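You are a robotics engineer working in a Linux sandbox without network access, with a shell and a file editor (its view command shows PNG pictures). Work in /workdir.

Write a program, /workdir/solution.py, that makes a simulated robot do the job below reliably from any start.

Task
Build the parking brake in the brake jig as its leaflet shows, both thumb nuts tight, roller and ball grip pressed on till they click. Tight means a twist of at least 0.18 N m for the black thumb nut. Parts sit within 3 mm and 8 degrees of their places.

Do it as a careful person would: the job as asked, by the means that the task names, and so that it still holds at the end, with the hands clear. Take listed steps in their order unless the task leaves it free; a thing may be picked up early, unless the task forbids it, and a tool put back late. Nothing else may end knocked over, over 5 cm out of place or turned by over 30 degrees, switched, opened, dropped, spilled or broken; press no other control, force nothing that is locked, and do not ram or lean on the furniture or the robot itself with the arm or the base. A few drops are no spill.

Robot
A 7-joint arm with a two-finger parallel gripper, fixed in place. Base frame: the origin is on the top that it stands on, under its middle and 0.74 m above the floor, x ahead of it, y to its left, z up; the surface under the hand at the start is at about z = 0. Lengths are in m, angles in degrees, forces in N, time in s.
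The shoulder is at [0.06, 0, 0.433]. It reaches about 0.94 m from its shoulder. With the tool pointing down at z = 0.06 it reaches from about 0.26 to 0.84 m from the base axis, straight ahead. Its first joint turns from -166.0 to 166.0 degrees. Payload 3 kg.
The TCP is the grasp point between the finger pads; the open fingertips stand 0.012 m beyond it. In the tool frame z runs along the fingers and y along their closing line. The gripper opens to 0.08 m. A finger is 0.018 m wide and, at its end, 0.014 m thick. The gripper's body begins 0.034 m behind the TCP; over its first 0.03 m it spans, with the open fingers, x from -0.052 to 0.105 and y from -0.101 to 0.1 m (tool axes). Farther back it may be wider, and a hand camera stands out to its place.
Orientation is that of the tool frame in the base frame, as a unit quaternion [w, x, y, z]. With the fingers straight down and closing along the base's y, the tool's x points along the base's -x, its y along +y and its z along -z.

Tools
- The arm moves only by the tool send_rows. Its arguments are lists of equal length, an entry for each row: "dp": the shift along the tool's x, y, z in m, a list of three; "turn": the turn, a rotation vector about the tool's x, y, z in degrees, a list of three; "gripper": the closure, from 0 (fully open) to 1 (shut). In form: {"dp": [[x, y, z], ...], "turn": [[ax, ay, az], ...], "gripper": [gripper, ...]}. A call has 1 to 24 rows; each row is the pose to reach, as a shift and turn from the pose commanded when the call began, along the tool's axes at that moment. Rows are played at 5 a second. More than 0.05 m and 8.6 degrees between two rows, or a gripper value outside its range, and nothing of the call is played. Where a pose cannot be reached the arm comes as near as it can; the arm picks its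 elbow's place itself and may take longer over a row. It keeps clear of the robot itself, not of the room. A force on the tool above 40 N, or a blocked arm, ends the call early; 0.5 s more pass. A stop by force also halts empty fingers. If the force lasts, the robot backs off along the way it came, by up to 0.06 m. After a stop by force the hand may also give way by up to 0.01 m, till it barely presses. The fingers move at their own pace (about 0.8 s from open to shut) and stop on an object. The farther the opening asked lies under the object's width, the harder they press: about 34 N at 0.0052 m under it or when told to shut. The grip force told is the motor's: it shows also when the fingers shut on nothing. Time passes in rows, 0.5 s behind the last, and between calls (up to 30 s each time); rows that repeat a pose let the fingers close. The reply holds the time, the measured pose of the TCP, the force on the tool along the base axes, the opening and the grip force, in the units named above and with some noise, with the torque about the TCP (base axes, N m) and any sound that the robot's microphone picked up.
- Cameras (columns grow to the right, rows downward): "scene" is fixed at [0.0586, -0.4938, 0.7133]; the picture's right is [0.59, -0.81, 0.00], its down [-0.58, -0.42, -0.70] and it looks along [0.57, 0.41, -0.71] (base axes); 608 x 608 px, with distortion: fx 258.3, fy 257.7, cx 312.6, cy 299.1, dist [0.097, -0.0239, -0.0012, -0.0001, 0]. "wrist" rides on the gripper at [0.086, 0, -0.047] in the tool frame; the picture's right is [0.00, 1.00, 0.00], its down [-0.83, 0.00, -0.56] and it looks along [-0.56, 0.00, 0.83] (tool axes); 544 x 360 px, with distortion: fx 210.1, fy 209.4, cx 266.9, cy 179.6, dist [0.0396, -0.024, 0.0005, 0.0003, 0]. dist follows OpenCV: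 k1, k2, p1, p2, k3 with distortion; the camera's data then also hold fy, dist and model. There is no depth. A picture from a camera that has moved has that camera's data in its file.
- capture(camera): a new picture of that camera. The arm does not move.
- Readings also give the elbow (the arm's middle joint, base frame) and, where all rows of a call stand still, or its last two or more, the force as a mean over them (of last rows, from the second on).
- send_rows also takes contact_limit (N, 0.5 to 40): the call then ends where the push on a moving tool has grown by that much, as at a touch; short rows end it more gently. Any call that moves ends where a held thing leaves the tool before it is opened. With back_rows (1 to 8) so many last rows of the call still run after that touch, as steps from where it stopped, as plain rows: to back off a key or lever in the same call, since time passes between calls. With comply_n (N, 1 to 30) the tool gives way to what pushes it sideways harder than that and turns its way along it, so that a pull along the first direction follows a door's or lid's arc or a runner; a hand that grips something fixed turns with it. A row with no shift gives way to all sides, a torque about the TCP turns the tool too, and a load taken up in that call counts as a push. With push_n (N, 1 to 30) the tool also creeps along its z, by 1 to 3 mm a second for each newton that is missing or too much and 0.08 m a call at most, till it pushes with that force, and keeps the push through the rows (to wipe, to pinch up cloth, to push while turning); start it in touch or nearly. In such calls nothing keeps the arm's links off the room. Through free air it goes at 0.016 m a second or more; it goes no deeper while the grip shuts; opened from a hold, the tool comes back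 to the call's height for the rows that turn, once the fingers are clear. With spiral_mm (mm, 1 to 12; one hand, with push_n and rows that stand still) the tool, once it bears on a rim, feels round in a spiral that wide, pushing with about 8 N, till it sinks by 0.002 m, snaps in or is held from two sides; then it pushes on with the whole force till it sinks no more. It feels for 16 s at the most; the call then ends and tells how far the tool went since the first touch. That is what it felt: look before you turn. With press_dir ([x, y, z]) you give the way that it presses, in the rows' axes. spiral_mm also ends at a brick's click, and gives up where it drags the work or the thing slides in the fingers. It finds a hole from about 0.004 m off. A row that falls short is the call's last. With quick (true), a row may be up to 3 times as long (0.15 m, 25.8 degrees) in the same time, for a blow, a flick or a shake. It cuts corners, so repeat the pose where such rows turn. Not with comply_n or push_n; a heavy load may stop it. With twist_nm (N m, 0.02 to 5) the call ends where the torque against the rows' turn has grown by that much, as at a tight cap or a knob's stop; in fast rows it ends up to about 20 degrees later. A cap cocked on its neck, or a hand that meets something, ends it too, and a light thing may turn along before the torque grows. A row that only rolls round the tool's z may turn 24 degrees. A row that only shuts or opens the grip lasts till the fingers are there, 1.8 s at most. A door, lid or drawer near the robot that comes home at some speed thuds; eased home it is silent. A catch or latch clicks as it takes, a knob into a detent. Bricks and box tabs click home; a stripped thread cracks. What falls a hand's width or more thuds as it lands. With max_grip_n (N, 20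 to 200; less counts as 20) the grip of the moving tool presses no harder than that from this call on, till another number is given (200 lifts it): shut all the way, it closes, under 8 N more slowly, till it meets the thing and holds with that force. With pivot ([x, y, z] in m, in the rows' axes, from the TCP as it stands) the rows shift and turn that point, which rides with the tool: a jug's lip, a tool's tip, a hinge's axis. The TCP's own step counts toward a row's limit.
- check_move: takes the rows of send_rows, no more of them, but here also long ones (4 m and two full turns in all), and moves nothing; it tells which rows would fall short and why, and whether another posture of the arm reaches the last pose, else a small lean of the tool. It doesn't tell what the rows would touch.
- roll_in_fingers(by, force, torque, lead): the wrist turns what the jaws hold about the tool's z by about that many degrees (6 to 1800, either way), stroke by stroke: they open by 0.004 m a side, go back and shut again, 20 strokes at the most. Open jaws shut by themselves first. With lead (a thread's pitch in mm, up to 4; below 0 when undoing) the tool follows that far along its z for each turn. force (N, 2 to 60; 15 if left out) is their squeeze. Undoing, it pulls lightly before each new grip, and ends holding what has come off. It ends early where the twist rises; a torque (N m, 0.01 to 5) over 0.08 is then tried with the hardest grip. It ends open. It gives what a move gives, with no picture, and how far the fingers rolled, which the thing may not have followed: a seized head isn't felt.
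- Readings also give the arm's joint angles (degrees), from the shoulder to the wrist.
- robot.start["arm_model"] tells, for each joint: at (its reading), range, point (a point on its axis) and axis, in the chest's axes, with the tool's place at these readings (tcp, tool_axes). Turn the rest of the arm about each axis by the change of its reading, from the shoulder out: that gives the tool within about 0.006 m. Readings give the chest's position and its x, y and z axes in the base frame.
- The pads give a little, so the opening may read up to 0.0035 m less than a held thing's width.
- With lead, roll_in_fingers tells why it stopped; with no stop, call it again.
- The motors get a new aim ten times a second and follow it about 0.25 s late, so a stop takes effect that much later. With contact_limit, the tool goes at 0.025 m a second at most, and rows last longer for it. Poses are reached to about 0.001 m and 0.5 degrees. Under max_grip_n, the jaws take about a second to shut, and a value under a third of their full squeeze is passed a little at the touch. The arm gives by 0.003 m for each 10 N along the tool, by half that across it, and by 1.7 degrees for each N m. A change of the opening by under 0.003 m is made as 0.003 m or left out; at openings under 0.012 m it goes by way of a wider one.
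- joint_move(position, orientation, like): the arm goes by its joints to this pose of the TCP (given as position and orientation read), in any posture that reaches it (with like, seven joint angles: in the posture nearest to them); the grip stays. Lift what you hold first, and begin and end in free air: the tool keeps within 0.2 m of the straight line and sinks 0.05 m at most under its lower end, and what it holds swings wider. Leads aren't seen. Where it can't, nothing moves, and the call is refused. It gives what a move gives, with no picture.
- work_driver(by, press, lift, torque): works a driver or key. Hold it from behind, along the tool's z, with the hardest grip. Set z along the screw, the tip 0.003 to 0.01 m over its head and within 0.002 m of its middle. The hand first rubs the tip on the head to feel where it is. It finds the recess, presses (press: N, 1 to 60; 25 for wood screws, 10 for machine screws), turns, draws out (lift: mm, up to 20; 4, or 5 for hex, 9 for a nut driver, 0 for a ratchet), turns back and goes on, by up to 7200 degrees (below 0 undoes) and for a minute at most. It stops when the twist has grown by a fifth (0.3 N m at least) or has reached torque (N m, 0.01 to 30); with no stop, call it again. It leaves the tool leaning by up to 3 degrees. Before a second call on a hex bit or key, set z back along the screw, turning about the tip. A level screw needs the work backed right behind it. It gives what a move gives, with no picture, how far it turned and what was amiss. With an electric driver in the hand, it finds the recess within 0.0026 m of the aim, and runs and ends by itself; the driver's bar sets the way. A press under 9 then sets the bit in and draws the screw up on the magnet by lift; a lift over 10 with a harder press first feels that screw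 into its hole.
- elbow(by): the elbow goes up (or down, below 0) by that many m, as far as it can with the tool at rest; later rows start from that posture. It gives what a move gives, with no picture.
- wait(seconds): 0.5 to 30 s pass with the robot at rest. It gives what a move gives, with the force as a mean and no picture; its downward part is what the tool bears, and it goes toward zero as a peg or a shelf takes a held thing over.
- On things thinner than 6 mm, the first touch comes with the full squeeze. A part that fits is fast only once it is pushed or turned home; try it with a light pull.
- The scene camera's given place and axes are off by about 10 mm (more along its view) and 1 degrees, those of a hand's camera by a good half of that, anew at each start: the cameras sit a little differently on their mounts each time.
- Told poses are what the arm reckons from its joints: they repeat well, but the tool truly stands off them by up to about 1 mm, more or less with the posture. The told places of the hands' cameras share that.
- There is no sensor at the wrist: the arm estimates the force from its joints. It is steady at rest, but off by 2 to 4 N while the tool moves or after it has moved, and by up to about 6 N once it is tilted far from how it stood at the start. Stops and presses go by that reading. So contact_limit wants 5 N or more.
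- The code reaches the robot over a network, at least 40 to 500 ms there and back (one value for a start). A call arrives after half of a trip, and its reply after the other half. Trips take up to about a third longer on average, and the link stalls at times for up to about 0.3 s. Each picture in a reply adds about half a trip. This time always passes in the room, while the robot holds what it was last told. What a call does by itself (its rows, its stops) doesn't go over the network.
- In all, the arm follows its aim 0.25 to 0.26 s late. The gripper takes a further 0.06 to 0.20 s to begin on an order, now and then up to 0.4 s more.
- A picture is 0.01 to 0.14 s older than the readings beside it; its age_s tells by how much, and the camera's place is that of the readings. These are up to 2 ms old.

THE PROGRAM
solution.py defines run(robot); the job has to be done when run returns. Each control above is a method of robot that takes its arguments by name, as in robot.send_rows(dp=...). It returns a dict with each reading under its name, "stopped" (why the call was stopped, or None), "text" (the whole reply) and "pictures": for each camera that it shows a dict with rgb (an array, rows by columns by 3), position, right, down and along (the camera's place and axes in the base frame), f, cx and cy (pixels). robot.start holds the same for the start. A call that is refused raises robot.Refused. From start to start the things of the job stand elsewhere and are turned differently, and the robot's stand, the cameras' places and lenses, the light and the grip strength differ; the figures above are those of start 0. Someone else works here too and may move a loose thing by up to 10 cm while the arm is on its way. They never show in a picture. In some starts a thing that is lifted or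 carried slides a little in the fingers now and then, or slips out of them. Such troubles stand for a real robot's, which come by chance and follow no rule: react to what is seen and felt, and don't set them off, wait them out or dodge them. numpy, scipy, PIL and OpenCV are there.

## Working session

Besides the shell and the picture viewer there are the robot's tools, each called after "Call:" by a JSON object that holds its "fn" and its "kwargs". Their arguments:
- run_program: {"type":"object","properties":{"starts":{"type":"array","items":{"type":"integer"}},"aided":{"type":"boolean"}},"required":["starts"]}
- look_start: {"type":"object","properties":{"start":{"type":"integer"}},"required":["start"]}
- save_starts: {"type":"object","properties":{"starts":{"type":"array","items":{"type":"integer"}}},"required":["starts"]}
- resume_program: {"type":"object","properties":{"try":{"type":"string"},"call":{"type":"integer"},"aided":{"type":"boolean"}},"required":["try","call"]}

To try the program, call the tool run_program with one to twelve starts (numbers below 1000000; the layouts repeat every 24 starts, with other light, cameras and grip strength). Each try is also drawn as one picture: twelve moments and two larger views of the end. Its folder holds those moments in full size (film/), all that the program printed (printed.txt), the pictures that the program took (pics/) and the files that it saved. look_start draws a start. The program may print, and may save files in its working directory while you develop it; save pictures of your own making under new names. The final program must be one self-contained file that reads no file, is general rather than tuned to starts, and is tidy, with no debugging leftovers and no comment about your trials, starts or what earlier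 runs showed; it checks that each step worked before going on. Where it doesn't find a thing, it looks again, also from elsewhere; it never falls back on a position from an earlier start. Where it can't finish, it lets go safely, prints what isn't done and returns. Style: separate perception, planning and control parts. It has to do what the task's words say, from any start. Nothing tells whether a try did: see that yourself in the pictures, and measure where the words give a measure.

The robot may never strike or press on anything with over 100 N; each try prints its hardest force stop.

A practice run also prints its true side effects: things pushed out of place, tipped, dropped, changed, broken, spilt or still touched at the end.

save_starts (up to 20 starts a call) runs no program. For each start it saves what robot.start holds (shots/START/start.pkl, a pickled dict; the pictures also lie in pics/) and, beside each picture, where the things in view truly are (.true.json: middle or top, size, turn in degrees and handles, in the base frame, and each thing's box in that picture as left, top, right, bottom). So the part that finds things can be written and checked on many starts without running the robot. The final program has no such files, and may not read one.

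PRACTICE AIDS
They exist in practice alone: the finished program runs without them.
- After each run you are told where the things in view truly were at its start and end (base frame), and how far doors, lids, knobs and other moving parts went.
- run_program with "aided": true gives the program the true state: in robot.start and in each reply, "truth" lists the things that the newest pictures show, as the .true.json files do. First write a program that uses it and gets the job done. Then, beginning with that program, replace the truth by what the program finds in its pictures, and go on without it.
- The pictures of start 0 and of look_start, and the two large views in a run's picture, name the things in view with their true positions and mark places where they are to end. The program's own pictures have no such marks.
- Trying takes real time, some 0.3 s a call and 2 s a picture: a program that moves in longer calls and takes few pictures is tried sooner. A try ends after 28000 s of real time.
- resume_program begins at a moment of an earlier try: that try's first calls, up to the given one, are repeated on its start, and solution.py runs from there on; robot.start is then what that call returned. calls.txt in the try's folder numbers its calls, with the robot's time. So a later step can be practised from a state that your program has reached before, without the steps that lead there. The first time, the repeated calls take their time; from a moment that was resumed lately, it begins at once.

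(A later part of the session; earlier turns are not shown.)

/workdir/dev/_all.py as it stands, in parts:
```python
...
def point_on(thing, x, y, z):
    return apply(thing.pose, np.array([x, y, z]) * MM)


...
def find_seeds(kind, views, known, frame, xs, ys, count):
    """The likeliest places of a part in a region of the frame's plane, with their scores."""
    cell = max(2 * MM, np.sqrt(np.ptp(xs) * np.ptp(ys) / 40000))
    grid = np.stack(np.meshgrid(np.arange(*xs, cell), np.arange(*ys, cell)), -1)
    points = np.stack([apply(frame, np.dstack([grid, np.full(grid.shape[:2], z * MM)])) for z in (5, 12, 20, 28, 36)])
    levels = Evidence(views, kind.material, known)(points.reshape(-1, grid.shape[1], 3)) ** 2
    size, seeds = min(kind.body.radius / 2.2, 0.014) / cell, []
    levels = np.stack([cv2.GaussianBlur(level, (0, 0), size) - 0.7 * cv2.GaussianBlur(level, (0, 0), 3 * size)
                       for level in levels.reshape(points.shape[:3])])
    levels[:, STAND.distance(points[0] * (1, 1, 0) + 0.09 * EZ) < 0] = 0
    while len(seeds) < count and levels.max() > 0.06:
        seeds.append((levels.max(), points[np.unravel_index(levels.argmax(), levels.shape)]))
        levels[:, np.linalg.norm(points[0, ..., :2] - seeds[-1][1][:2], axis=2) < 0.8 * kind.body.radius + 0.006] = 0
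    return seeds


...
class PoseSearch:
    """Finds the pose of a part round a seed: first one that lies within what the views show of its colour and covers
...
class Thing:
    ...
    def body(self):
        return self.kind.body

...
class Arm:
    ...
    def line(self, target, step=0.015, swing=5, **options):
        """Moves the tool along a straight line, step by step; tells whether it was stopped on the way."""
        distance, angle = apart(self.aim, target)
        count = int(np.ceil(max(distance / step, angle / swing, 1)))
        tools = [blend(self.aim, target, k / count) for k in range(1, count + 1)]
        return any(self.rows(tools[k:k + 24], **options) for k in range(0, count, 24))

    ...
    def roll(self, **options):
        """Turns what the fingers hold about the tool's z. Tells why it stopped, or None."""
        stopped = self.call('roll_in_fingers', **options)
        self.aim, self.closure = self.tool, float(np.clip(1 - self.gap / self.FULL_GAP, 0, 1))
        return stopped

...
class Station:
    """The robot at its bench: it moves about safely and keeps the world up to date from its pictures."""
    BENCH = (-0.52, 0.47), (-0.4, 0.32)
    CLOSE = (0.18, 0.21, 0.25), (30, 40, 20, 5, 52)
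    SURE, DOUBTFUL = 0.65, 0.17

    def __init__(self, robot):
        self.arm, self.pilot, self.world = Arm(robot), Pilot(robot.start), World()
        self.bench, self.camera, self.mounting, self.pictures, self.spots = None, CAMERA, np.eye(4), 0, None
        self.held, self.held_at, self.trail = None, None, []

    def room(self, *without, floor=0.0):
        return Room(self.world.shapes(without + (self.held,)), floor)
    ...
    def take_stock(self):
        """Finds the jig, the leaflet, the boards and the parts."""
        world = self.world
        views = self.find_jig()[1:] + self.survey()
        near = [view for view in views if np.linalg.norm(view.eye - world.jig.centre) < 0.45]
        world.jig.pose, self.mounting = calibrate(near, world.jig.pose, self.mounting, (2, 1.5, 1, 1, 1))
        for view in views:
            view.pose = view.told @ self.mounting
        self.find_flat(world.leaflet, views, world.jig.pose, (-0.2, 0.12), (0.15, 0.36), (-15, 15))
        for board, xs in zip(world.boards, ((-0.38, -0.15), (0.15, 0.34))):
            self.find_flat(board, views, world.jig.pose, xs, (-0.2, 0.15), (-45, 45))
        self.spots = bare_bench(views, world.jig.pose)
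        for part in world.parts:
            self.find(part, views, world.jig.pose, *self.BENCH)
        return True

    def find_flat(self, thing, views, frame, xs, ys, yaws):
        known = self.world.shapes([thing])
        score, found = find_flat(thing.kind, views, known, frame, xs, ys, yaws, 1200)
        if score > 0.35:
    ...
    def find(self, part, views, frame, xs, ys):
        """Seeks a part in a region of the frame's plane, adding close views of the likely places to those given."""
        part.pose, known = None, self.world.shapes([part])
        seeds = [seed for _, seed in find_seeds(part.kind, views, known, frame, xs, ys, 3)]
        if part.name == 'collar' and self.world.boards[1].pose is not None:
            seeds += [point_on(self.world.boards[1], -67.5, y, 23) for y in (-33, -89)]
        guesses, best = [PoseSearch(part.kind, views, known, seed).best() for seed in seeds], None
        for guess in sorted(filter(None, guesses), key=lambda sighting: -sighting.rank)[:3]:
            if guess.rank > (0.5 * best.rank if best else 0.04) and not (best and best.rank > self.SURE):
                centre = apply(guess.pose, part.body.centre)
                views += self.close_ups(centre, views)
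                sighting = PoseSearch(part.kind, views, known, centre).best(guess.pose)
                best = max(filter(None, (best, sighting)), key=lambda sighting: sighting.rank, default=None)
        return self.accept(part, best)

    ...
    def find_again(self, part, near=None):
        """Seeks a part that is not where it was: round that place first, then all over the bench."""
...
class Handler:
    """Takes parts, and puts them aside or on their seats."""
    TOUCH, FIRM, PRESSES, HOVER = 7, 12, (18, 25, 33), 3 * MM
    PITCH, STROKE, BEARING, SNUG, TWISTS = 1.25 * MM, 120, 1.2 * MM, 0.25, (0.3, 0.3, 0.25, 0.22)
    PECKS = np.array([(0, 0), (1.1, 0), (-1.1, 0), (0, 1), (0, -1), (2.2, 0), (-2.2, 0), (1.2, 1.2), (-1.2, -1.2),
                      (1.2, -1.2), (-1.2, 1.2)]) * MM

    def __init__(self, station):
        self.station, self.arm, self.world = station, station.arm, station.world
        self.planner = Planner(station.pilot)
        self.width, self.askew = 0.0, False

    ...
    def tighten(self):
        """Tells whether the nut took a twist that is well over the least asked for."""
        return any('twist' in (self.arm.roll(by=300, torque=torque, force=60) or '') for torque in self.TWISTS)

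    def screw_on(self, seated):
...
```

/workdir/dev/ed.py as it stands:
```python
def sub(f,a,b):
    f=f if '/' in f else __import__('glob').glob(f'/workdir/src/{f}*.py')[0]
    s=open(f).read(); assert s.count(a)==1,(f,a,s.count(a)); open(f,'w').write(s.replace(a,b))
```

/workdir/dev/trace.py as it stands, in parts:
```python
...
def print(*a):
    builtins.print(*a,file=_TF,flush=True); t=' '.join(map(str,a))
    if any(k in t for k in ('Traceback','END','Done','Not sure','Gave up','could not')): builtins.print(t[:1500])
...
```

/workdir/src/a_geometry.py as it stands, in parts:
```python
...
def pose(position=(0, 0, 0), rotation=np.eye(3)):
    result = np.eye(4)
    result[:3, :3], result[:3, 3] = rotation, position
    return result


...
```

```bash
cd /workdir/dev && python3 - <<'E'
from ed import sub
sub('f1','''        seeds = [seed for _, seed in find_seeds(part.kind, views, known, frame, xs, ys, 3)]
        if part.name == 'collar' and self.world.boards[1].pose is not None:
            seeds += [point_on(self.world.boards[1], -67.5, y, 23) for y in (-33, -89)]
        guesses, best = [PoseSearch(part.kind, views, known, seed).best() for seed in seeds], None
        for guess in sorted(filter(None, guesses), key=lambda sighting: -sighting.rank)[:3]:''','''        seeds, guesses, best = find_seeds(part.kind, views, known, frame, xs, ys, 8), [], None
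        if part.name == 'collar' and self.world.boards[1].pose is not None:
            seeds = [point_on(self.world.boards[1], *peg) for peg in COLLAR_PEGS] + seeds
        for seed in seeds:
            if not any(guess.rank > self.PLAIN for guess in guesses):
                guesses += filter(None, [PoseSearch(part.kind, views, known, seed).best()])
        for guess in sorted(guesses, key=lambda sighting: -sighting.rank)[:3]:''')
sub('f1','SURE, DOUBTFUL = 0.65, 0.17','PLAIN, SURE, DOUBTFUL = 0.8, 0.65, 0.17')
sub('f1','''            self.find(part, views, world.jig.pose, *self.BENCH)
        return True
''','''            self.find(part, views, world.jig.pose, *self.BENCH)
        for part in world.parts:
            if part.pose is None:
                self.find_again(part)
        return True
''')
sub('c2','''"""The likeliest places of a part in a region of the frame's plane, with their scores."""''','''"""The likeliest places of a part in a region of the frame's plane."""''')
sub('c2','''        seeds.append((levels.max(), points[np.unravel_index(levels.argmax(), levels.shape)]))
        levels[:, np.linalg.norm(points[0, ..., :2] - seeds[-1][1][:2], axis=2) < 0.8 * kind.body.radius + 0.006] = 0''','''        seeds.append(points[np.unravel_index(levels.argmax(), levels.shape)])
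        levels[:, np.linalg.norm(points[0, ..., :2] - seeds[-1][:2], axis=2) < 0.8 * kind.body.radius + 0.006] = 0''')
sub('f2','''        return any('twist' in (self.arm.roll(by=300, torque=torque, force=60) or '') for torque in self.TWISTS)
''','''        arm, place = self.arm, self.arm.aim[:3, 3]
        for torque in self.TWISTS:
            arm.line(pose(place, arm.aim[:3, :3]))
            if 'twist' in (arm.roll(by=150, torque=torque, force=60) or ''):
                return True
        return False
''')
sub('f2','(0.3, 0.3, 0.25, 0.22)','(0.3, 0.3, 0.27, 0.24, 0.22)')
E
cat ../src/a_geometry.py ../src/b1_shapes.py
```

```text
"""Builds the parking brake in the brake jig, as its leaflet shows.

Lengths are in metres (shapes are written in millimetres), angles in degrees, and poses are 4 x 4 matrices.
The file has these parts: geometry, shapes, perception, planning, control and the job itself.
"""
import itertools
from functools import cached_property

import cv2
import numpy as np
from scipy.sparse.csgraph import dijkstra
from scipy.spatial import ConvexHull, cKDTree
from scipy.spatial.transform import Rotation

MM = 1e-3
EX, EY, EZ = np.eye(3)


class Trouble(Exception):
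    """A step did not go as planned."""


class Refusal(Trouble):
    """The robot did not make a move."""


# ======================================================================================================================
# Geometry
# ======================================================================================================================

def unit(v):
    v = np.asarray(v, float)
    return v / np.maximum(np.linalg.norm(v, axis=-1, keepdims=True), 1e-12)


def turn(axis, degrees):
    return Rotation.from_rotvec(np.radians(degrees) * unit(axis)).as_matrix()


def turn_vector(rotation):
    return Rotation.from_matrix(rotation).as_rotvec(degrees=True)


def angle_between(a, b):
    return np.degrees(np.arccos(np.clip(np.dot(unit(a), unit(b)), -1, 1)))


def align(a, b):
    """The smallest rotation that takes direction a to direction b."""
    axis = np.cross(a, b)
    if np.linalg.norm(axis) < 1e-9:
        axis = np.cross(a, EX if abs(unit(a)[0]) < 0.9 else EY)
    return turn(axis, angle_between(a, b))


def pose(position=(0, 0, 0), rotation=np.eye(3)):
    result = np.eye(4)
    result[:3, :3], result[:3, 3] = rotation, position
    return result


def poses(positions, rotations):
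    result = np.tile(np.eye(4), (len(positions), 1, 1))
    result[:, :3, :3], result[:, :3, 3] = rotations, positions
    return result


def flat_pose(x, y, z, yaw=0.0):
    return pose((x, y, z), turn(EZ, yaw))


def yaw_of(frame):
    return np.degrees(np.arctan2(frame[1, 0], frame[0, 0]))


def inverse(frame):
    return pose(-frame[:3, :3].T @ frame[:3, 3], frame[:3, :3].T)


def apply(frame, points):
    return np.asarray(points) @ frame[:3, :3].T + frame[:3, 3]


def shifted(frames, by):
    frames = np.array(frames, float)
    frames[..., :3, 3] += by
    return frames


def nudged(frame, step, centre):
    """The frame after a shift step[:3] and a turn step[3:] (radians) about centre."""
    rotation = Rotation.from_rotvec(step[3:]).as_matrix()
    return pose(centre + step[:3] + rotation @ (frame[:3, 3] - centre), rotation @ frame[:3, :3])


def blend(a, b, share):
    rotation = Rotation.from_rotvec(turn_vector(b[:3, :3] @ a[:3, :3].T) * share, degrees=True).as_matrix()
    return pose(a[:3, 3] + share * (b[:3, 3] - a[:3, 3]), rotation @ a[:3, :3])


def apart(a, b):
    """Distance and angle between two poses."""
    return np.linalg.norm(a[:3, 3] - b[:3, 3]), np.linalg.norm(turn_vector(b[:3, :3] @ a[:3, :3].T))


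class Grid:
    """Cubic cells that fill a box."""

    def __init__(self, low, high, cell):
        self.low, self.cell = low.astype(np.float32), np.float32(cell)
        self.points = np.stack(np.meshgrid(*[np.arange(a, b, cell) for a, b in zip(low, high)], indexing='ij'), -1)
        self.shape = self.points.shape[:3]

    def cells(self, points):
        """Indices of the cells nearest to the points."""
        return tuple(np.clip(((points[..., k] - self.low[k]) / self.cell + 0.5).astype(np.int32), 0, self.shape[k] - 1)
                     for k in range(3))


class Solid:
    """A convex solid, the hull of some points (mm). A bore only lends its rims to the outline of its body."""

    def __init__(self, points, material, bore=False):
        hull = ConvexHull(np.asarray(points, float) * MM)
        self.material, self.bore = material, bore
        self.corners = hull.points[hull.vertices]
        self.planes = np.unique(np.round(hull.equations, 7), axis=0)
        self.triangles = hull.points[hull.simplices]
        self.centre = (self.corners.min(0) + self.corners.max(0)) / 2
        self.radius = np.linalg.norm(self.corners - self.centre, axis=1).max()
        self.large = self.radius > 0.1
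        face, side = np.nonzero(hull.neighbors > np.arange(len(hull.neighbors))[:, None])
        normals = np.stack([hull.equations[face, :3], hull.equations[hull.neighbors[face, side], :3]], 1)
        ends = np.stack([self.triangles[face, (side + 1) % 3], self.triangles[face, (side + 2) % 3]], 1)
        bent = np.sum(normals[:, 0] * normals[:, 1], 1) < 0.99999
        self.edge_ends, self.edge_normals = ends[bent], normals[bent]

    def distance(self, points):
        """Negative inside; outside, never more than the true distance."""
        flat = np.reshape(points, (-1, 3))
        return (self.planes[:, :3] @ flat.T + self.planes[:, 3:]).max(0).reshape(np.shape(points)[:-1])

    def blocks(self, points, rays):
        """Which of the rays from the points pass through the solid."""
        outside = points @ self.planes[:, :3].T + self.planes[:, 3] + 0.1 * MM
        rate = rays @ self.planes[:, :3].T
        cross = -outside / np.where(np.abs(rate) < 1e-12, 1e-12, rate)
        return np.maximum(np.where(rate < 0, cross, 0).max(1), 0) < np.where(rate >= 0, cross, 1).min(1)

    def surface(self, spacing):
        """Points all over the solid, about spacing apart; of a large solid, along its edges only."""
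        if self.large:
            spacing = self.radius / 25
            return np.vstack([np.linspace(a, b, 2 + int(np.linalg.norm(b - a) / spacing)) for a, b in self.edge_ends])
        points = [self.corners]
        for a, b, c in self.triangles:
            steps = int(np.ceil(max(np.linalg.norm(b - a), np.linalg.norm(c - a), np.linalg.norm(c - b)) / spacing))
            i, j = np.triu_indices(steps + 1)
            points.append(a + np.outer(i, b - a) / steps + np.outer(j - i, c - a) / steps)
        points = np.vstack(points)
        return points[np.unique(np.floor(points / spacing), axis=0, return_index=True)[1]]


def ring(x, y, z, radius):
    sides = 16 if radius < 2.5 or radius > 30 else 24 if radius < 7 else 36
    angles = np.arange(sides) * 2 * np.pi / sides
    radius *= 1 + (np.pi / sides) ** 2 / 3
    return np.c_[x + radius * np.cos(angles), y + radius * np.sin(angles), np.full(sides, z)]


def slab(discs, bottom, top, material):
    """An upright plate whose outline is the hull of discs (x, y, radius)."""
    return Solid(np.vstack([ring(x, y, z, radius) for x, y, radius in discs for z in (bottom, top)]), material)


def pin(x, y, radius, bottom, top, material, taper=0.0, tip=0.0, bevel=0.0):
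    """An upright cylinder whose radius shrinks by taper over the last tip of its length; its foot may be bevelled."""
    rings = [(bottom, radius - bevel), (bottom + bevel, radius), (top - tip, radius), (top, radius - taper)]
    return Solid(np.vstack([ring(x, y, z, r) for z, r in rings]), material)


def bore(x, y, radius, bottom, top, material):
    return Solid(np.vstack([ring(x, y, z, radius) for z in (bottom, top)]), material, bore=True)


def box(xs, ys, zs, material=None):
    return Solid(list(itertools.product(xs, ys, zs)), material)


def sphere(z, radius, material):
    angles = np.radians(np.arange(-84, 85, 12))
    rings = [ring(0, 0, z + radius * np.sin(a), radius * np.cos(a) * 1.002) for a in angles]
    return Solid(np.vstack(rings), material)


class Body:
    """A rigid thing made of solids, with samples of its edges (for sight) and of its surface (for clearance). The
    steep faces of a shiny one mirror the bench, and so don't show."""

    def __init__(self, solids, edge_step=1.2 * MM, surface_step=2.5 * MM, shiny=False):
        self.solids, self.shiny = [solid for solid in solids if not solid.bore], shiny
        self.corners = np.vstack([solid.corners for solid in self.solids])
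        self.centre = (self.corners.min(0) + self.corners.max(0)) / 2
        self.radius = np.linalg.norm(self.corners - self.centre, axis=1).max()
        self.solid_centres = np.array([solid.centre for solid in self.solids])
        self.solid_radii = np.array([solid.radius for solid in self.solids])
        self.surface = np.vstack([solid.surface(surface_step) for solid in self.solids])
        samples = [self._edge_samples(solid, edge_step) for solid in solids]
        self.edge_points, self.edge_tangents, self.edge_normals, self.edge_lengths = map(np.concatenate, zip(*samples))
        self.edge_solid = np.concatenate([np.full(len(s[0]), k) for k, s in enumerate(samples)])
        self.edge_is_rim = np.array([solid.bore for solid in solids])[self.edge_solid]
        self.edge_material = np.array([solid.material or '' for solid in solids])[self.edge_solid]
        self.edge_is_sharp = np.sum(self.edge_normals[:, 0] * self.edge_normals[:, 1], 1) < 0.65

    def _edge_samples(self, solid, step):
        along = solid.edge_ends[:, 1] - solid.edge_ends[:, 0]
        lengths = np.linalg.norm(along, axis=1)
        counts = np.maximum(1, np.round(lengths / step)).astype(int)
        edge = np.repeat(np.arange(len(counts)), counts)
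        share = (np.concatenate([np.arange(n) for n in counts]) + 0.5) / counts[edge]
        points, normals = solid.edge_ends[edge, 0] + share[:, None] * along[edge], solid.edge_normals[edge]
        keep = np.ones(len(points), bool)
        if solid.bore:
            keep = np.abs(normals[:, :, 2]).max(1) > 0.99
        else:
            lean = 0.05 * MM * unit(normals[:, 0] - normals[:, 1])
            for other in self.solids:
                if other is not solid:
                    covered = [other.distance(points + sign * lean) < 0 for sign in (1, -1)]
                    keep &= ~(covered[0] | covered[1]) if other.material == solid.material else ~(
                        covered[0] & covered[1])
        return points[keep], unit(along)[edge][keep], normals[keep], (lengths / counts)[edge][keep]

    def distance(self, points):
        return np.min([solid.distance(points) for solid in self.solids], axis=0)

    def may_block(self, points, eye):
        rays = eye - points
        share = np.clip(np.sum((self.centre - points) * rays, 1) / np.sum(rays * rays, 1), 0, 1)
        return np.linalg.norm(points + share[:, None] * rays - self.centre, axis=1).min() < self.radius

    def blocks(self, points, eye):
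        """Which of the points the body hides from the eye."""
        rays = eye - points
        offsets = self.solid_centres[:, None] - points
        share = np.clip(np.sum(offsets * rays, 2) / np.sum(rays * rays, 1), 0, 1)
        near = np.linalg.norm(share[..., None] * rays - offsets, axis=2) < self.solid_radii[:, None]
        hidden = np.zeros(len(points), bool)
        for solid, rows in zip(self.solids, near):
            if rows.any():
                hidden[rows] |= solid.blocks(points[rows], rays[rows])
        return hidden

    def outline(self, eye, up, most):
        """Every so-manieth of the edge samples that show from the eye, which of them lie on the silhouette, the way
        out across them, and the stride."""
        facing = np.einsum('nij,nj->ni', self.edge_normals, eye - self.edge_points) > 0
        cap_shows = np.any(facing & (np.abs(self.edge_normals[:, :, 2]) > 0.99), axis=1)
        dull = self.shiny & facing & (self.edge_normals @ up < 0.4) & (np.abs(self.edge_tangents @ up) < 0.7)[:, None]
        facing &= ~dull
        contour = (facing[:, 0] != facing[:, 1]) & ~self.edge_is_rim
        index = np.flatnonzero(np.where(self.edge_is_rim, cap_shows, contour | (facing.all(1) & self.edge_is_sharp)))
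        stride = 1 + len(index) // most
        index = index[::stride]
        index = index[~self.blocks(self.edge_points[index], eye)]
        points, contour, dull, rim = self.edge_points[index], contour[index], dull[index], self.edge_is_rim[index]
        outward = np.sum(self.edge_normals[index] * (dull | ~dull.any(1, keepdims=True))[..., None], 1)
        outward[rim] *= (-1, -1, 0)
        across = unit(np.cross(points - eye, self.edge_tangents[index]))
        beside = points + 1 * MM * across * np.sign(np.sum(across * outward, 1))[:, None]
        if len(self.solids) > 1 and self.radius < 0.1:
            contour &= dull.any(1) | ~self.blocks(2 * beside - eye, eye)
        return index, contour, outward, stride


# ======================================================================================================================
# Shapes (mm). A part's z is up when it is built in; the jig's x runs along its label and its y towards the leaflet.
# ======================================================================================================================

STUD_PITCH, LINK_PITCH = 56, 46.6
JIG_PLATE = box((-97.7, 97.7), (-86.7, 86.7), (0, 14), 'green')
JIG = Body(
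    [JIG_PLATE, box((-70.4, 0.3), (-71.3, -58.5), (13.9, 14.15), 'grey')]
    + [pin(x, y, 4.9, 14, 23.2, 'grey', 1.65, 3.3) for x, y in
       ((-26.3, -1.7), (-8, -14.5), (2, 24.5), (36, -14.5), (67.5, 5))]
    + [pin(x, y, 4.05, 14, 33.4, 'grey', 1.55, 3.1) for x, y in
       ((-72.05, 40.75), (-54.35, 61.9), (44.5, -54.5), (71.6, -49.75))]
    + [pin(x, y, 8.1, 14, 25, 'grey') for x, y in ((-80.8, 66.2), (60.5, -65.8))]
    + [pin(x, y, 5.1, 14, 14.8, 'black') for x in (-89, 89) for y in (-78, 78)], edge_step=1.6 * MM)

BOARD_PLATE = box((-94.5, 94.5), (-114.5, 114.5), (0, 10), 'wood')
FIRST_BOARD = Body(
    [BOARD_PLATE] + [box((x - 4, x + 4), (y - 16, y + 16), (10, 18), 'wood') for x, y in
                     ((-63.5, 88), (36, 88), (-49.5, 23), (8, 23))]
    + [pin(66, y, r, 10, top, 'grey') for y in (-32, -87) for r, top in ((6, 18), (3, 23))], edge_step=3 * MM)
SECOND_BOARD = Body(
    [BOARD_PLATE] + [box((x - 4, x + 4), ys, (10, 18), 'wood') for x in (16, 44) for ys in ((-42.5, 12), (-108, -76))]
    + [pin(x, y, r, 10, top, 'grey') for x, y, foot in
       ((-65, 88, 6), (-5, 88, 6), (62, 85, 6), (-68, 28, 9), (-67.5, -33, 6), (-67.5, -89, 6))
       for r, top in ((foot, 18), (3, 23))], edge_step=3 * MM)
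LEAFLET = Body([Solid([(x, y, z) for x in (-210, 210) for y, z in ((0, 0), (0, 3), (150, 265), (193, 0))], 'grey')],
               edge_step=5 * MM, surface_step=0.02)

# The bench's fixtures and the wall, in the jig's frame, and the robot's own stand, in the base frame.
FIXTURES = Body([box((250, 668), (142, 520), (0, 104)), box((-547, -333), (158, 432), (0, 14)),
                 box((-550, -326), (171, 206), (0, 212)), box((-528, -352), (206, 375), (0, 105)),
                 box((-900, -600), (-100, 520), (0, 270)),
                 box((468, 700), (-112, 132), (0, 30)), box((490, 700), (-112, 132), (0, 95)),
                 box((-900, 900), (515, 600), (0, 1500))], edge_step=0.5, surface_step=0.04)
STAND = Body([box((-200, 151), (-133, 219), (72, 104)), pin(0, 0, 130, 0, 72, None), pin(-140, 205, 45, 104, 1200, None),
              pin(60, 0, 78, 104, 250, None, 20, 90), box((-90, 60), (-95, 95), (104, 200)),
              pin(60, 0, 62, 250, 520, None)], edge_step=0.5, surface_step=0.02)

# The hand, in the tool frame. The finger is the one on the +y side, shut.
PALM = Body([Solid([(sx * x, sy * y, z) for sx in (-1, 1) for sy in (-1, 1)
                    for x, y, z in ((19, 94, -34), (22, 102, -42), (24, 104, -78), (32, 100, -105), (32, 45, -126))], None),
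             box((-52, 30), (-18, 18), (-110, -46)),
             Solid([(x, y, z) for y in (-16, 16) for x, z in
                    ((72, -66), (99, -50), (116, -72), (90, -90), (30, -110), (30, -95))], None)],
            edge_step=0.05, surface_step=9 * MM)
FINGER = Body([box((-9, 9), (0, 14.5), (-6, 12)),
               Solid([(sx * x, y, z) for sx in (-1, 1) for x, y, z in
                      ((9, 0, -6), (9, 15, -3), (10.5, 26, -24), (10.5, 26, -36), (10.5, 2, -36))], None)],
              edge_step=1.2 * MM, surface_step=4 * MM)
CAMERA = pose((0.0857, 0, -0.0477), turn(EY, -34.2) @ turn(EZ, 90))
DOWN = np.diag([-1.0, 1.0, -1.0])


def fingers(tool, gap):
    return [(FINGER, tool @ flat_pose(0, side * gap / 2, 0, 90 - 90 * side)) for side in (1, -1)]


def bores(xs, radius, top, material):
    return [bore(x, 0, radius, 0, top, material) for x in xs]


MOUNT = Body([slab([(0, 0, 14), (STUD_PITCH, 0, 14)], 0, 7.6, 'black'), box((30.1, 61.9), (0, 49.9), (0, 7.6), 'black'),
              box((30.1, 61.9), (14.2, 49.9), (7.6, 33.5), 'black')]
             + [pin(x, 0, 3.9, 7.6, 36, 'black') for x in (0, STUD_PITCH)]
             + [pin(x, 0, 3.95, 36, 49.8, 'grey', 0.9, 3) for x in (0, STUD_PITCH)])
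BUSH = Body([pin(0, 0, 9.9, 0, 3.1, 'orange', bevel=0.8), pin(0, 0, 5.8, 3.1, 13.6, 'orange')]
            + bores([0], 4, 13.6, 'orange'))
LEVER = Body([pin(0, 0, 12, 0, 9.8, 'blue'), slab([(28, 0, 9), (-95, 0, 9)], 0, 9.8, 'blue'),
              pin(28, 0, 2.5, 9.8, 20.5, 'grey', 0.5, 1), pin(-95, 0, 3.55, 9.8, 24, 'grey', 0.5, 1)]
             + bores([0], 6.35, 9.8, 'blue'))
SHOE_ARM = Body([pin(0, 0, 12, 0, 9.8, 'grey'), slab([(0, 0, 9), (72, 0, 9)], 0, 9.8, 'grey'),
                 pin(40, 0, 2.5, 9.8, 20.5, 'grey', 0.5, 1), pin(72, 0, 4.9, 9.8, 46, 'grey', 0.5, 1)]
                + bores([0], 6.35, 9.8, 'grey'), shiny=True)
LINK = Body([slab([(0, 0, 8), (LINK_PITCH, 0, 8)], 0, 6.8, 'orange')] + bores([0, LINK_PITCH], 3.3, 6.8, 'orange'))
COLLAR = Body([pin(0, 0, 8.9, 0, 10.7, 'grey')] + bores([0], 4.1, 10.7, 'grey'))
COVER = Body([slab([(0, 0, 13), (STUD_PITCH, 0, 13), (STUD_PITCH / 2, -18, 11)], 0, 5.7, 'grey')]
             + bores([0, STUD_PITCH], 4.3, 5.7, 'grey'), shiny=True)
NUT = Body([pin(0, 0, 12.8, 6, 15.3, 'black'), pin(0, 0, 7.8, 0, 6, 'black')] + bores([0], 4.2, 15.3, 'black'))
ROLLER = Body([pin(0, 0, 11, 0, 45.5, 'black')])
BALL = Body([sphere(21.1, 15.7, 'red'), pin(0, 0, 9, 0, 12, 'red')])


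class Kind:
    """A sort of part: its body, its main colour, how it mostly rests, and points within it and on its skin."""

    def __init__(self, name, body, material, rest=np.eye(3), round_=False, flips=()):
        self.name, self.body, self.material, self.rest, self.round = name, body, material, rest, round_
        self.flips = [np.eye(4)] + [nudged(np.eye(4), np.r_[0, 0, 0, np.pi * axis], body.centre) for axis in flips]
        self.grid = Grid(body.corners.min(0) - 4 * MM, body.corners.max(0) + 5 * MM, 1 * MM)
        self.skin = body.surface[::1 + len(body.surface) // 60]
        points = np.random.default_rng(0).permutation(self.grid.points.reshape(-1, 3))[:8000]
        depth = np.min([solid.distance(points) for solid in body.solids if solid.material == material], axis=0)
        self.inside = points[np.abs(depth + 1.5 * MM) < 0.9 * MM][:80]

    @cached_property
    def distances(self):
        return np.stack([self.body.distance(layer) for layer in self.grid.points]).astype(np.float32)

    @cached_property
    def faces(self):
        """Points all over the skin, and the ways that they face."""
        skin = np.abs(self.distances) < 0.5 * MM
        normals = unit(np.stack(np.gradient(self.distances), -1)[skin])
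        points = self.grid.points[skin] - self.distances[skin][:, None] * normals
        return np.random.default_rng(0).permutation(np.stack([points, normals], 1))[:1500].swapaxes(0, 1)

    def likenesses(self, frame, step=15):
        """The poses in which the part is just as it is in this one."""
        frames = frame @ np.array(self.flips)
        if not self.round:
            return frames
        return np.array([frame @ flat_pose(0, 0, 0, np.degrees(np.arctan2(frame[2, 1], frame[2, 0])) + spin)
                         for frame in frames for spin in range(0, 360, step)])

    def likeness_near(self, frame, other):
        """The likeness of a pose that is turned least from another pose."""
        frame = min(self.likenesses(frame), key=lambda likeness: apart(likeness, other)[1])
        return pose(frame[:3, 3], align(other[:3, 2], frame[:3, 2]) @ other[:3, :3]) if self.round else frame


class Furnishing:
    """A sort of thing that stands level, with points just inside and just outside of its main colour."""
    round = False

    def __init__(self, name, body, material, probes):
        self.name, self.body, self.material, (self.inside, self.outside) = name, body, material, probes


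def frame_of_points(xs, ys, z, inset):
    """Points along a rectangle, drawn in by inset (mm)."""
    xs, ys = (np.linspace(low + inset, high - inset, 9) for low, high in (xs, ys))
    return np.array([(x, y, z) for x in xs for y in ys if x in xs[[0, -1]] or y in ys[[0, -1]]]) * MM


def plate_probes(half_x, half_y, top, blanks=()):
    xs, ys = (-half_x, half_x), (-half_y, half_y)
    return (np.vstack([frame_of_points(xs, ys, top, inset) for inset in (5, 22)]),
            np.vstack([frame_of_points(xs, ys, top, -7), np.reshape(blanks, (-1, 3)) * MM]))


def leaflet_probes():
    def border(inset):
        sides = [(side * (210 - inset), 0.492 * up, 0.87 * up) for side in (-1, 1) for up in range(10, 130, 15)]
        return np.array(sides + [(x, 0.7 * inset, max(0, 1.2 * inset)) for x in range(-200, 201, 20)]) * MM
    return np.vstack([border(6), border(20)]), border(-12)


ON_ITS_SIDE = turn(EY, 90)
KINDS = {kind.name: kind for kind in (
    Furnishing('jig', JIG, 'green', plate_probes(97.7, 86.7, 14, [(x, -65, 14) for x in range(-67, 0, 6)])),
    Furnishing('first board', FIRST_BOARD, 'wood', plate_probes(94.5, 114.5, 10)),
    Furnishing('second board', SECOND_BOARD, 'wood', plate_probes(94.5, 114.5, 10)),
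    Furnishing('leaflet', LEAFLET, 'grey', leaflet_probes()),
    Kind('mount', MOUNT, 'black'), Kind('bush', BUSH, 'orange', round_=True), Kind('lever', LEVER, 'blue'),
    Kind('shoe arm', SHOE_ARM, 'grey'), Kind('link', LINK, 'orange', flips=(EX, EY, EZ)),
    Kind('collar', COLLAR, 'grey', round_=True, flips=(EY,)), Kind('cover', COVER, 'grey', flips=(EY,)),
    Kind('thumb nut', NUT, 'black', round_=True),
    Kind('roller', ROLLER, 'black', ON_ITS_SIDE, True), Kind('ball grip', BALL, 'red', ON_ITS_SIDE, True))}
```

```bash
cd /workdir && cat src/d1_kinematics.py; head -16 src/c4_checks.py; grep -h "gripper_force" runs/027_start112/calls.txt | head -2; for d in runs/02[67]_*; do python3 - $d <<'E'
import pickle,sys
G=pickle.load(open(sys.argv[1]+'/log.pkl','rb')); print(sys.argv[1],max(c['r'].get('gripper_force',0) for c in G['calls']))
E
done
```

```text
# ======================================================================================================================
# Planning: the arm's kinematics
# ======================================================================================================================

class Kinematics:
    """The seven-joint arm. Joint angles are those of the readings."""
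    LINKS = ((0, 0.0, 0), (0, 0, -90), (0, 0.316, 90), (0.0825, 0, 90), (-0.0825, 0.384, -90), (0, 0, 90),
             (0.088, 0, 90))
    SIGNS = np.array([1, 1, 1, -1, 1, -1, 1])
    ZEROS = np.array([0, 0, 0, 0, 0, 180, 45])
    TOOL = flat_pose(0, 0, 0.2072, 135)
    POSTURE_WEIGHTS = np.array([0.05, 0, 0.8, 0, 0.6, 0, 0.02])
    # Spheres (link, x, y, z, radius) round the elbow, the forearm and the wrist.
    SPHERES = np.array([
        (3, 0, 0, 0.05, 0.06), (3, 0, 0, -0.05, 0.06), (3, -0.08, 0.08, 0, 0.06), (4, 0, 0, -0.23, 0.058),
        (4, 0, 0.045, -0.18, 0.045), (4, 0, 0.08, -0.12, 0.035), (4, 0, 0.085, -0.06, 0.038), (4, 0, 0.08, 0, 0.052),
        (4, 0, 0.03, 0, 0.052), (5, 0, 0, 0.005, 0.052), (5, 0.088, 0.04, 0, 0.048), (5, 0.088, -0.015, 0, 0.048),
        (6, 0, 0, 0.075, 0.046), (6, 0.035, 0.035, 0.083, 0.026), (6, 0.05, 0.05, 0.083, 0.022)])

    def __init__(self, start):
        model = start['arm_model']
        self.shoulder = np.array(start['chest position']) + model['point'][0]
        self.low, self.high = np.array(model['range']).T

    def frames(self, joints):
        """The frames of the seven links and of the tool, for one or many sets of joint angles."""
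        angles = np.radians(np.asarray(joints) * self.SIGNS + self.ZEROS)
        frame, frames = pose(self.shoulder), []
        for k, (reach, rise, twist) in enumerate(self.LINKS):
            spin = np.zeros(angles.shape[:-1] + (4, 4))
            spin[..., 0, 0] = spin[..., 1, 1] = np.cos(angles[..., k])
            spin[..., 1, 0] = np.sin(angles[..., k])
            spin[..., 0, 1] = -spin[..., 1, 0]
            spin[..., 2, 2], spin[..., 3, 3], spin[..., 2, 3] = 1, 1, rise
            c, s = np.cos(np.radians(twist)), np.sin(np.radians(twist))
            frame = frame @ np.array([[1, 0, 0, reach], [0, c, -s, 0], [0, s, c, 0], [0, 0, 0, 1]]) @ spin
            frames.append(frame)
        return np.stack(frames + [frame @ self.TOOL], -3)

    def tool(self, joints):
        return self.frames(joints)[..., 7, :, :]

    def spheres(self, joints):
        frames = self.frames(joints)[..., self.SPHERES[:, 0].astype(int), :, :]
        return np.einsum('...ij,...j->...i', frames[..., :3, :3], self.SPHERES[:, 1:4]) + frames[..., :3, 3]

    def awkwardness(self, joints):
        """How far postures are from an upright elbow and a straight wrist, and how near to a joint's end."""
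        room = np.minimum(joints - self.low, self.high - joints)
        cost = (np.sum(self.POSTURE_WEIGHTS * (joints / 60) ** 2, -1) + np.sum(np.maximum(0, 1 - room / 14) ** 2, -1) * 1.5
                + np.maximum(0, 1 - joints[..., 3] / 50) ** 2 * 4)
        return np.where(room.min(-1) > 2.5, cost, np.inf)

    def is_easy(self, joints, fold=161):
        """Whether the arm is neither folded up nor twisted."""
        return (joints[..., 3] < fold) & (np.abs(joints[..., 2]) < 45) & (np.abs(joints[..., 4]) < 95)

    def solve(self, tools, wrists):
        """For each tool pose and each of its angles of the last joint, the four postures (not numbers if none)."""
        def spun(axis, angles):
            return Rotation.from_rotvec(np.nan_to_num(angles).reshape(-1, 1) * axis).as_matrix().reshape(angles.shape + (3, 3))

        def times(rotations, vectors):
            return np.einsum('...ij,...j->...i', rotations, vectors)

        upper, fore = -0.0825 - 0.316j, -0.0825 + 0.384j
        q7 = np.radians(wrists + self.ZEROS[6])[..., None]
        sixth = (tools[:, :3, :3] @ self.TOOL[:3, :3].T)[:, None, None] @ spun(-EZ, q7) @ turn(EX, -90)
        flange = tools[:, :3, 3] - self.TOOL[2, 3] * tools[:, :3, 2]
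        back = times(sixth.swapaxes(-1, -2), (self.shoulder - flange)[:, None, None]) + 0.088 * EX
        with np.errstate(invalid='ignore'):
            bend = np.arccos((abs(upper) ** 2 + abs(fore) ** 2 - np.sum(back ** 2, -1)) / (2 * abs(upper * fore)))
            q4 = bend + np.angle(upper) - np.angle(fore)
            chord = upper * np.exp(-1j * q4) - fore
            rise = np.arcsin(chord.imag / np.hypot(back[..., 0], back[..., 1]))
        q6 = np.concatenate([rise, np.pi - rise], -1) - np.arctan2(back[..., 1], back[..., 0])
        back = times(spun(EZ, q6), back) * np.sign(chord.real)[..., None]
        q5 = np.arctan2(back[..., 2], back[..., 0])
        third = sixth @ spun(-EZ, q6) @ spun(-EY, q5) @ spun(-EZ, q4) @ turn(EX, -90)
        q1, q3 = np.arctan2(third[..., 1, 2], third[..., 0, 2]), np.arctan2(third[..., 2, 1], -third[..., 2, 0])
        q2 = np.arccos(np.clip(third[..., 2, 2], -1, 1))
        angles = np.concatenate([np.stack(np.broadcast_arrays(q1 + half, sign * q2, q3 + half, q4, q5, q6, q7), -1)
                                 for half, sign in ((0, 1), (np.pi, -1))], -2)
        joints, middle = (np.degrees(angles) - self.ZEROS) * self.SIGNS, (self.low + self.high) / 2
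        return ((joints - middle + 180) % 360 - 180 + middle).reshape(len(tools), -1, 7)

    def solve_near(self, tool, joints, spread):
        """The easy posture for a tool pose that is nearest to the joint angles, or None."""
        postures = self.solve(tool[None], joints[6] + np.linspace(-spread, spread, 41)[None])[0]
        costs = np.nan_to_num(np.sum((postures - joints) ** 2, 1), nan=np.inf) / (30 * spread) + self.awkwardness(postures)
        return postures[costs.argmin()] if costs.min() < np.inf else None


# ======================================================================================================================
# Perception: checks on things that are known already
# ======================================================================================================================

def has_gone(part, views, known):
    """Whether the views show the part's place, and nothing of its colour there."""
    points, shares = apply(part.pose, part.kind.inside), []
    for view in views:
        shown = view.sees(points, known)
        if shown.mean() > 0.6 and np.linalg.norm(view.eye - part.centre) < 0.36:
            shares.append(view.likeness(part.kind.material, view.project(points[shown])[0][None]).mean())
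    return bool(shares) and max(shares) < 0.2


runs/026_start109 28.2
runs/026_start110 29.9
runs/026_start120 37.8
runs/026_start121 28.9
runs/026_start122 31.0
runs/026_start124 29.9
runs/026_start125 44.0
runs/027_start112 24.9
runs/027_start114 36.9
runs/027_start116 24.9
runs/027_start117 36.8
runs/027_start118 37.8
runs/027_start139 35.0
runs/027_start151 22.8
```

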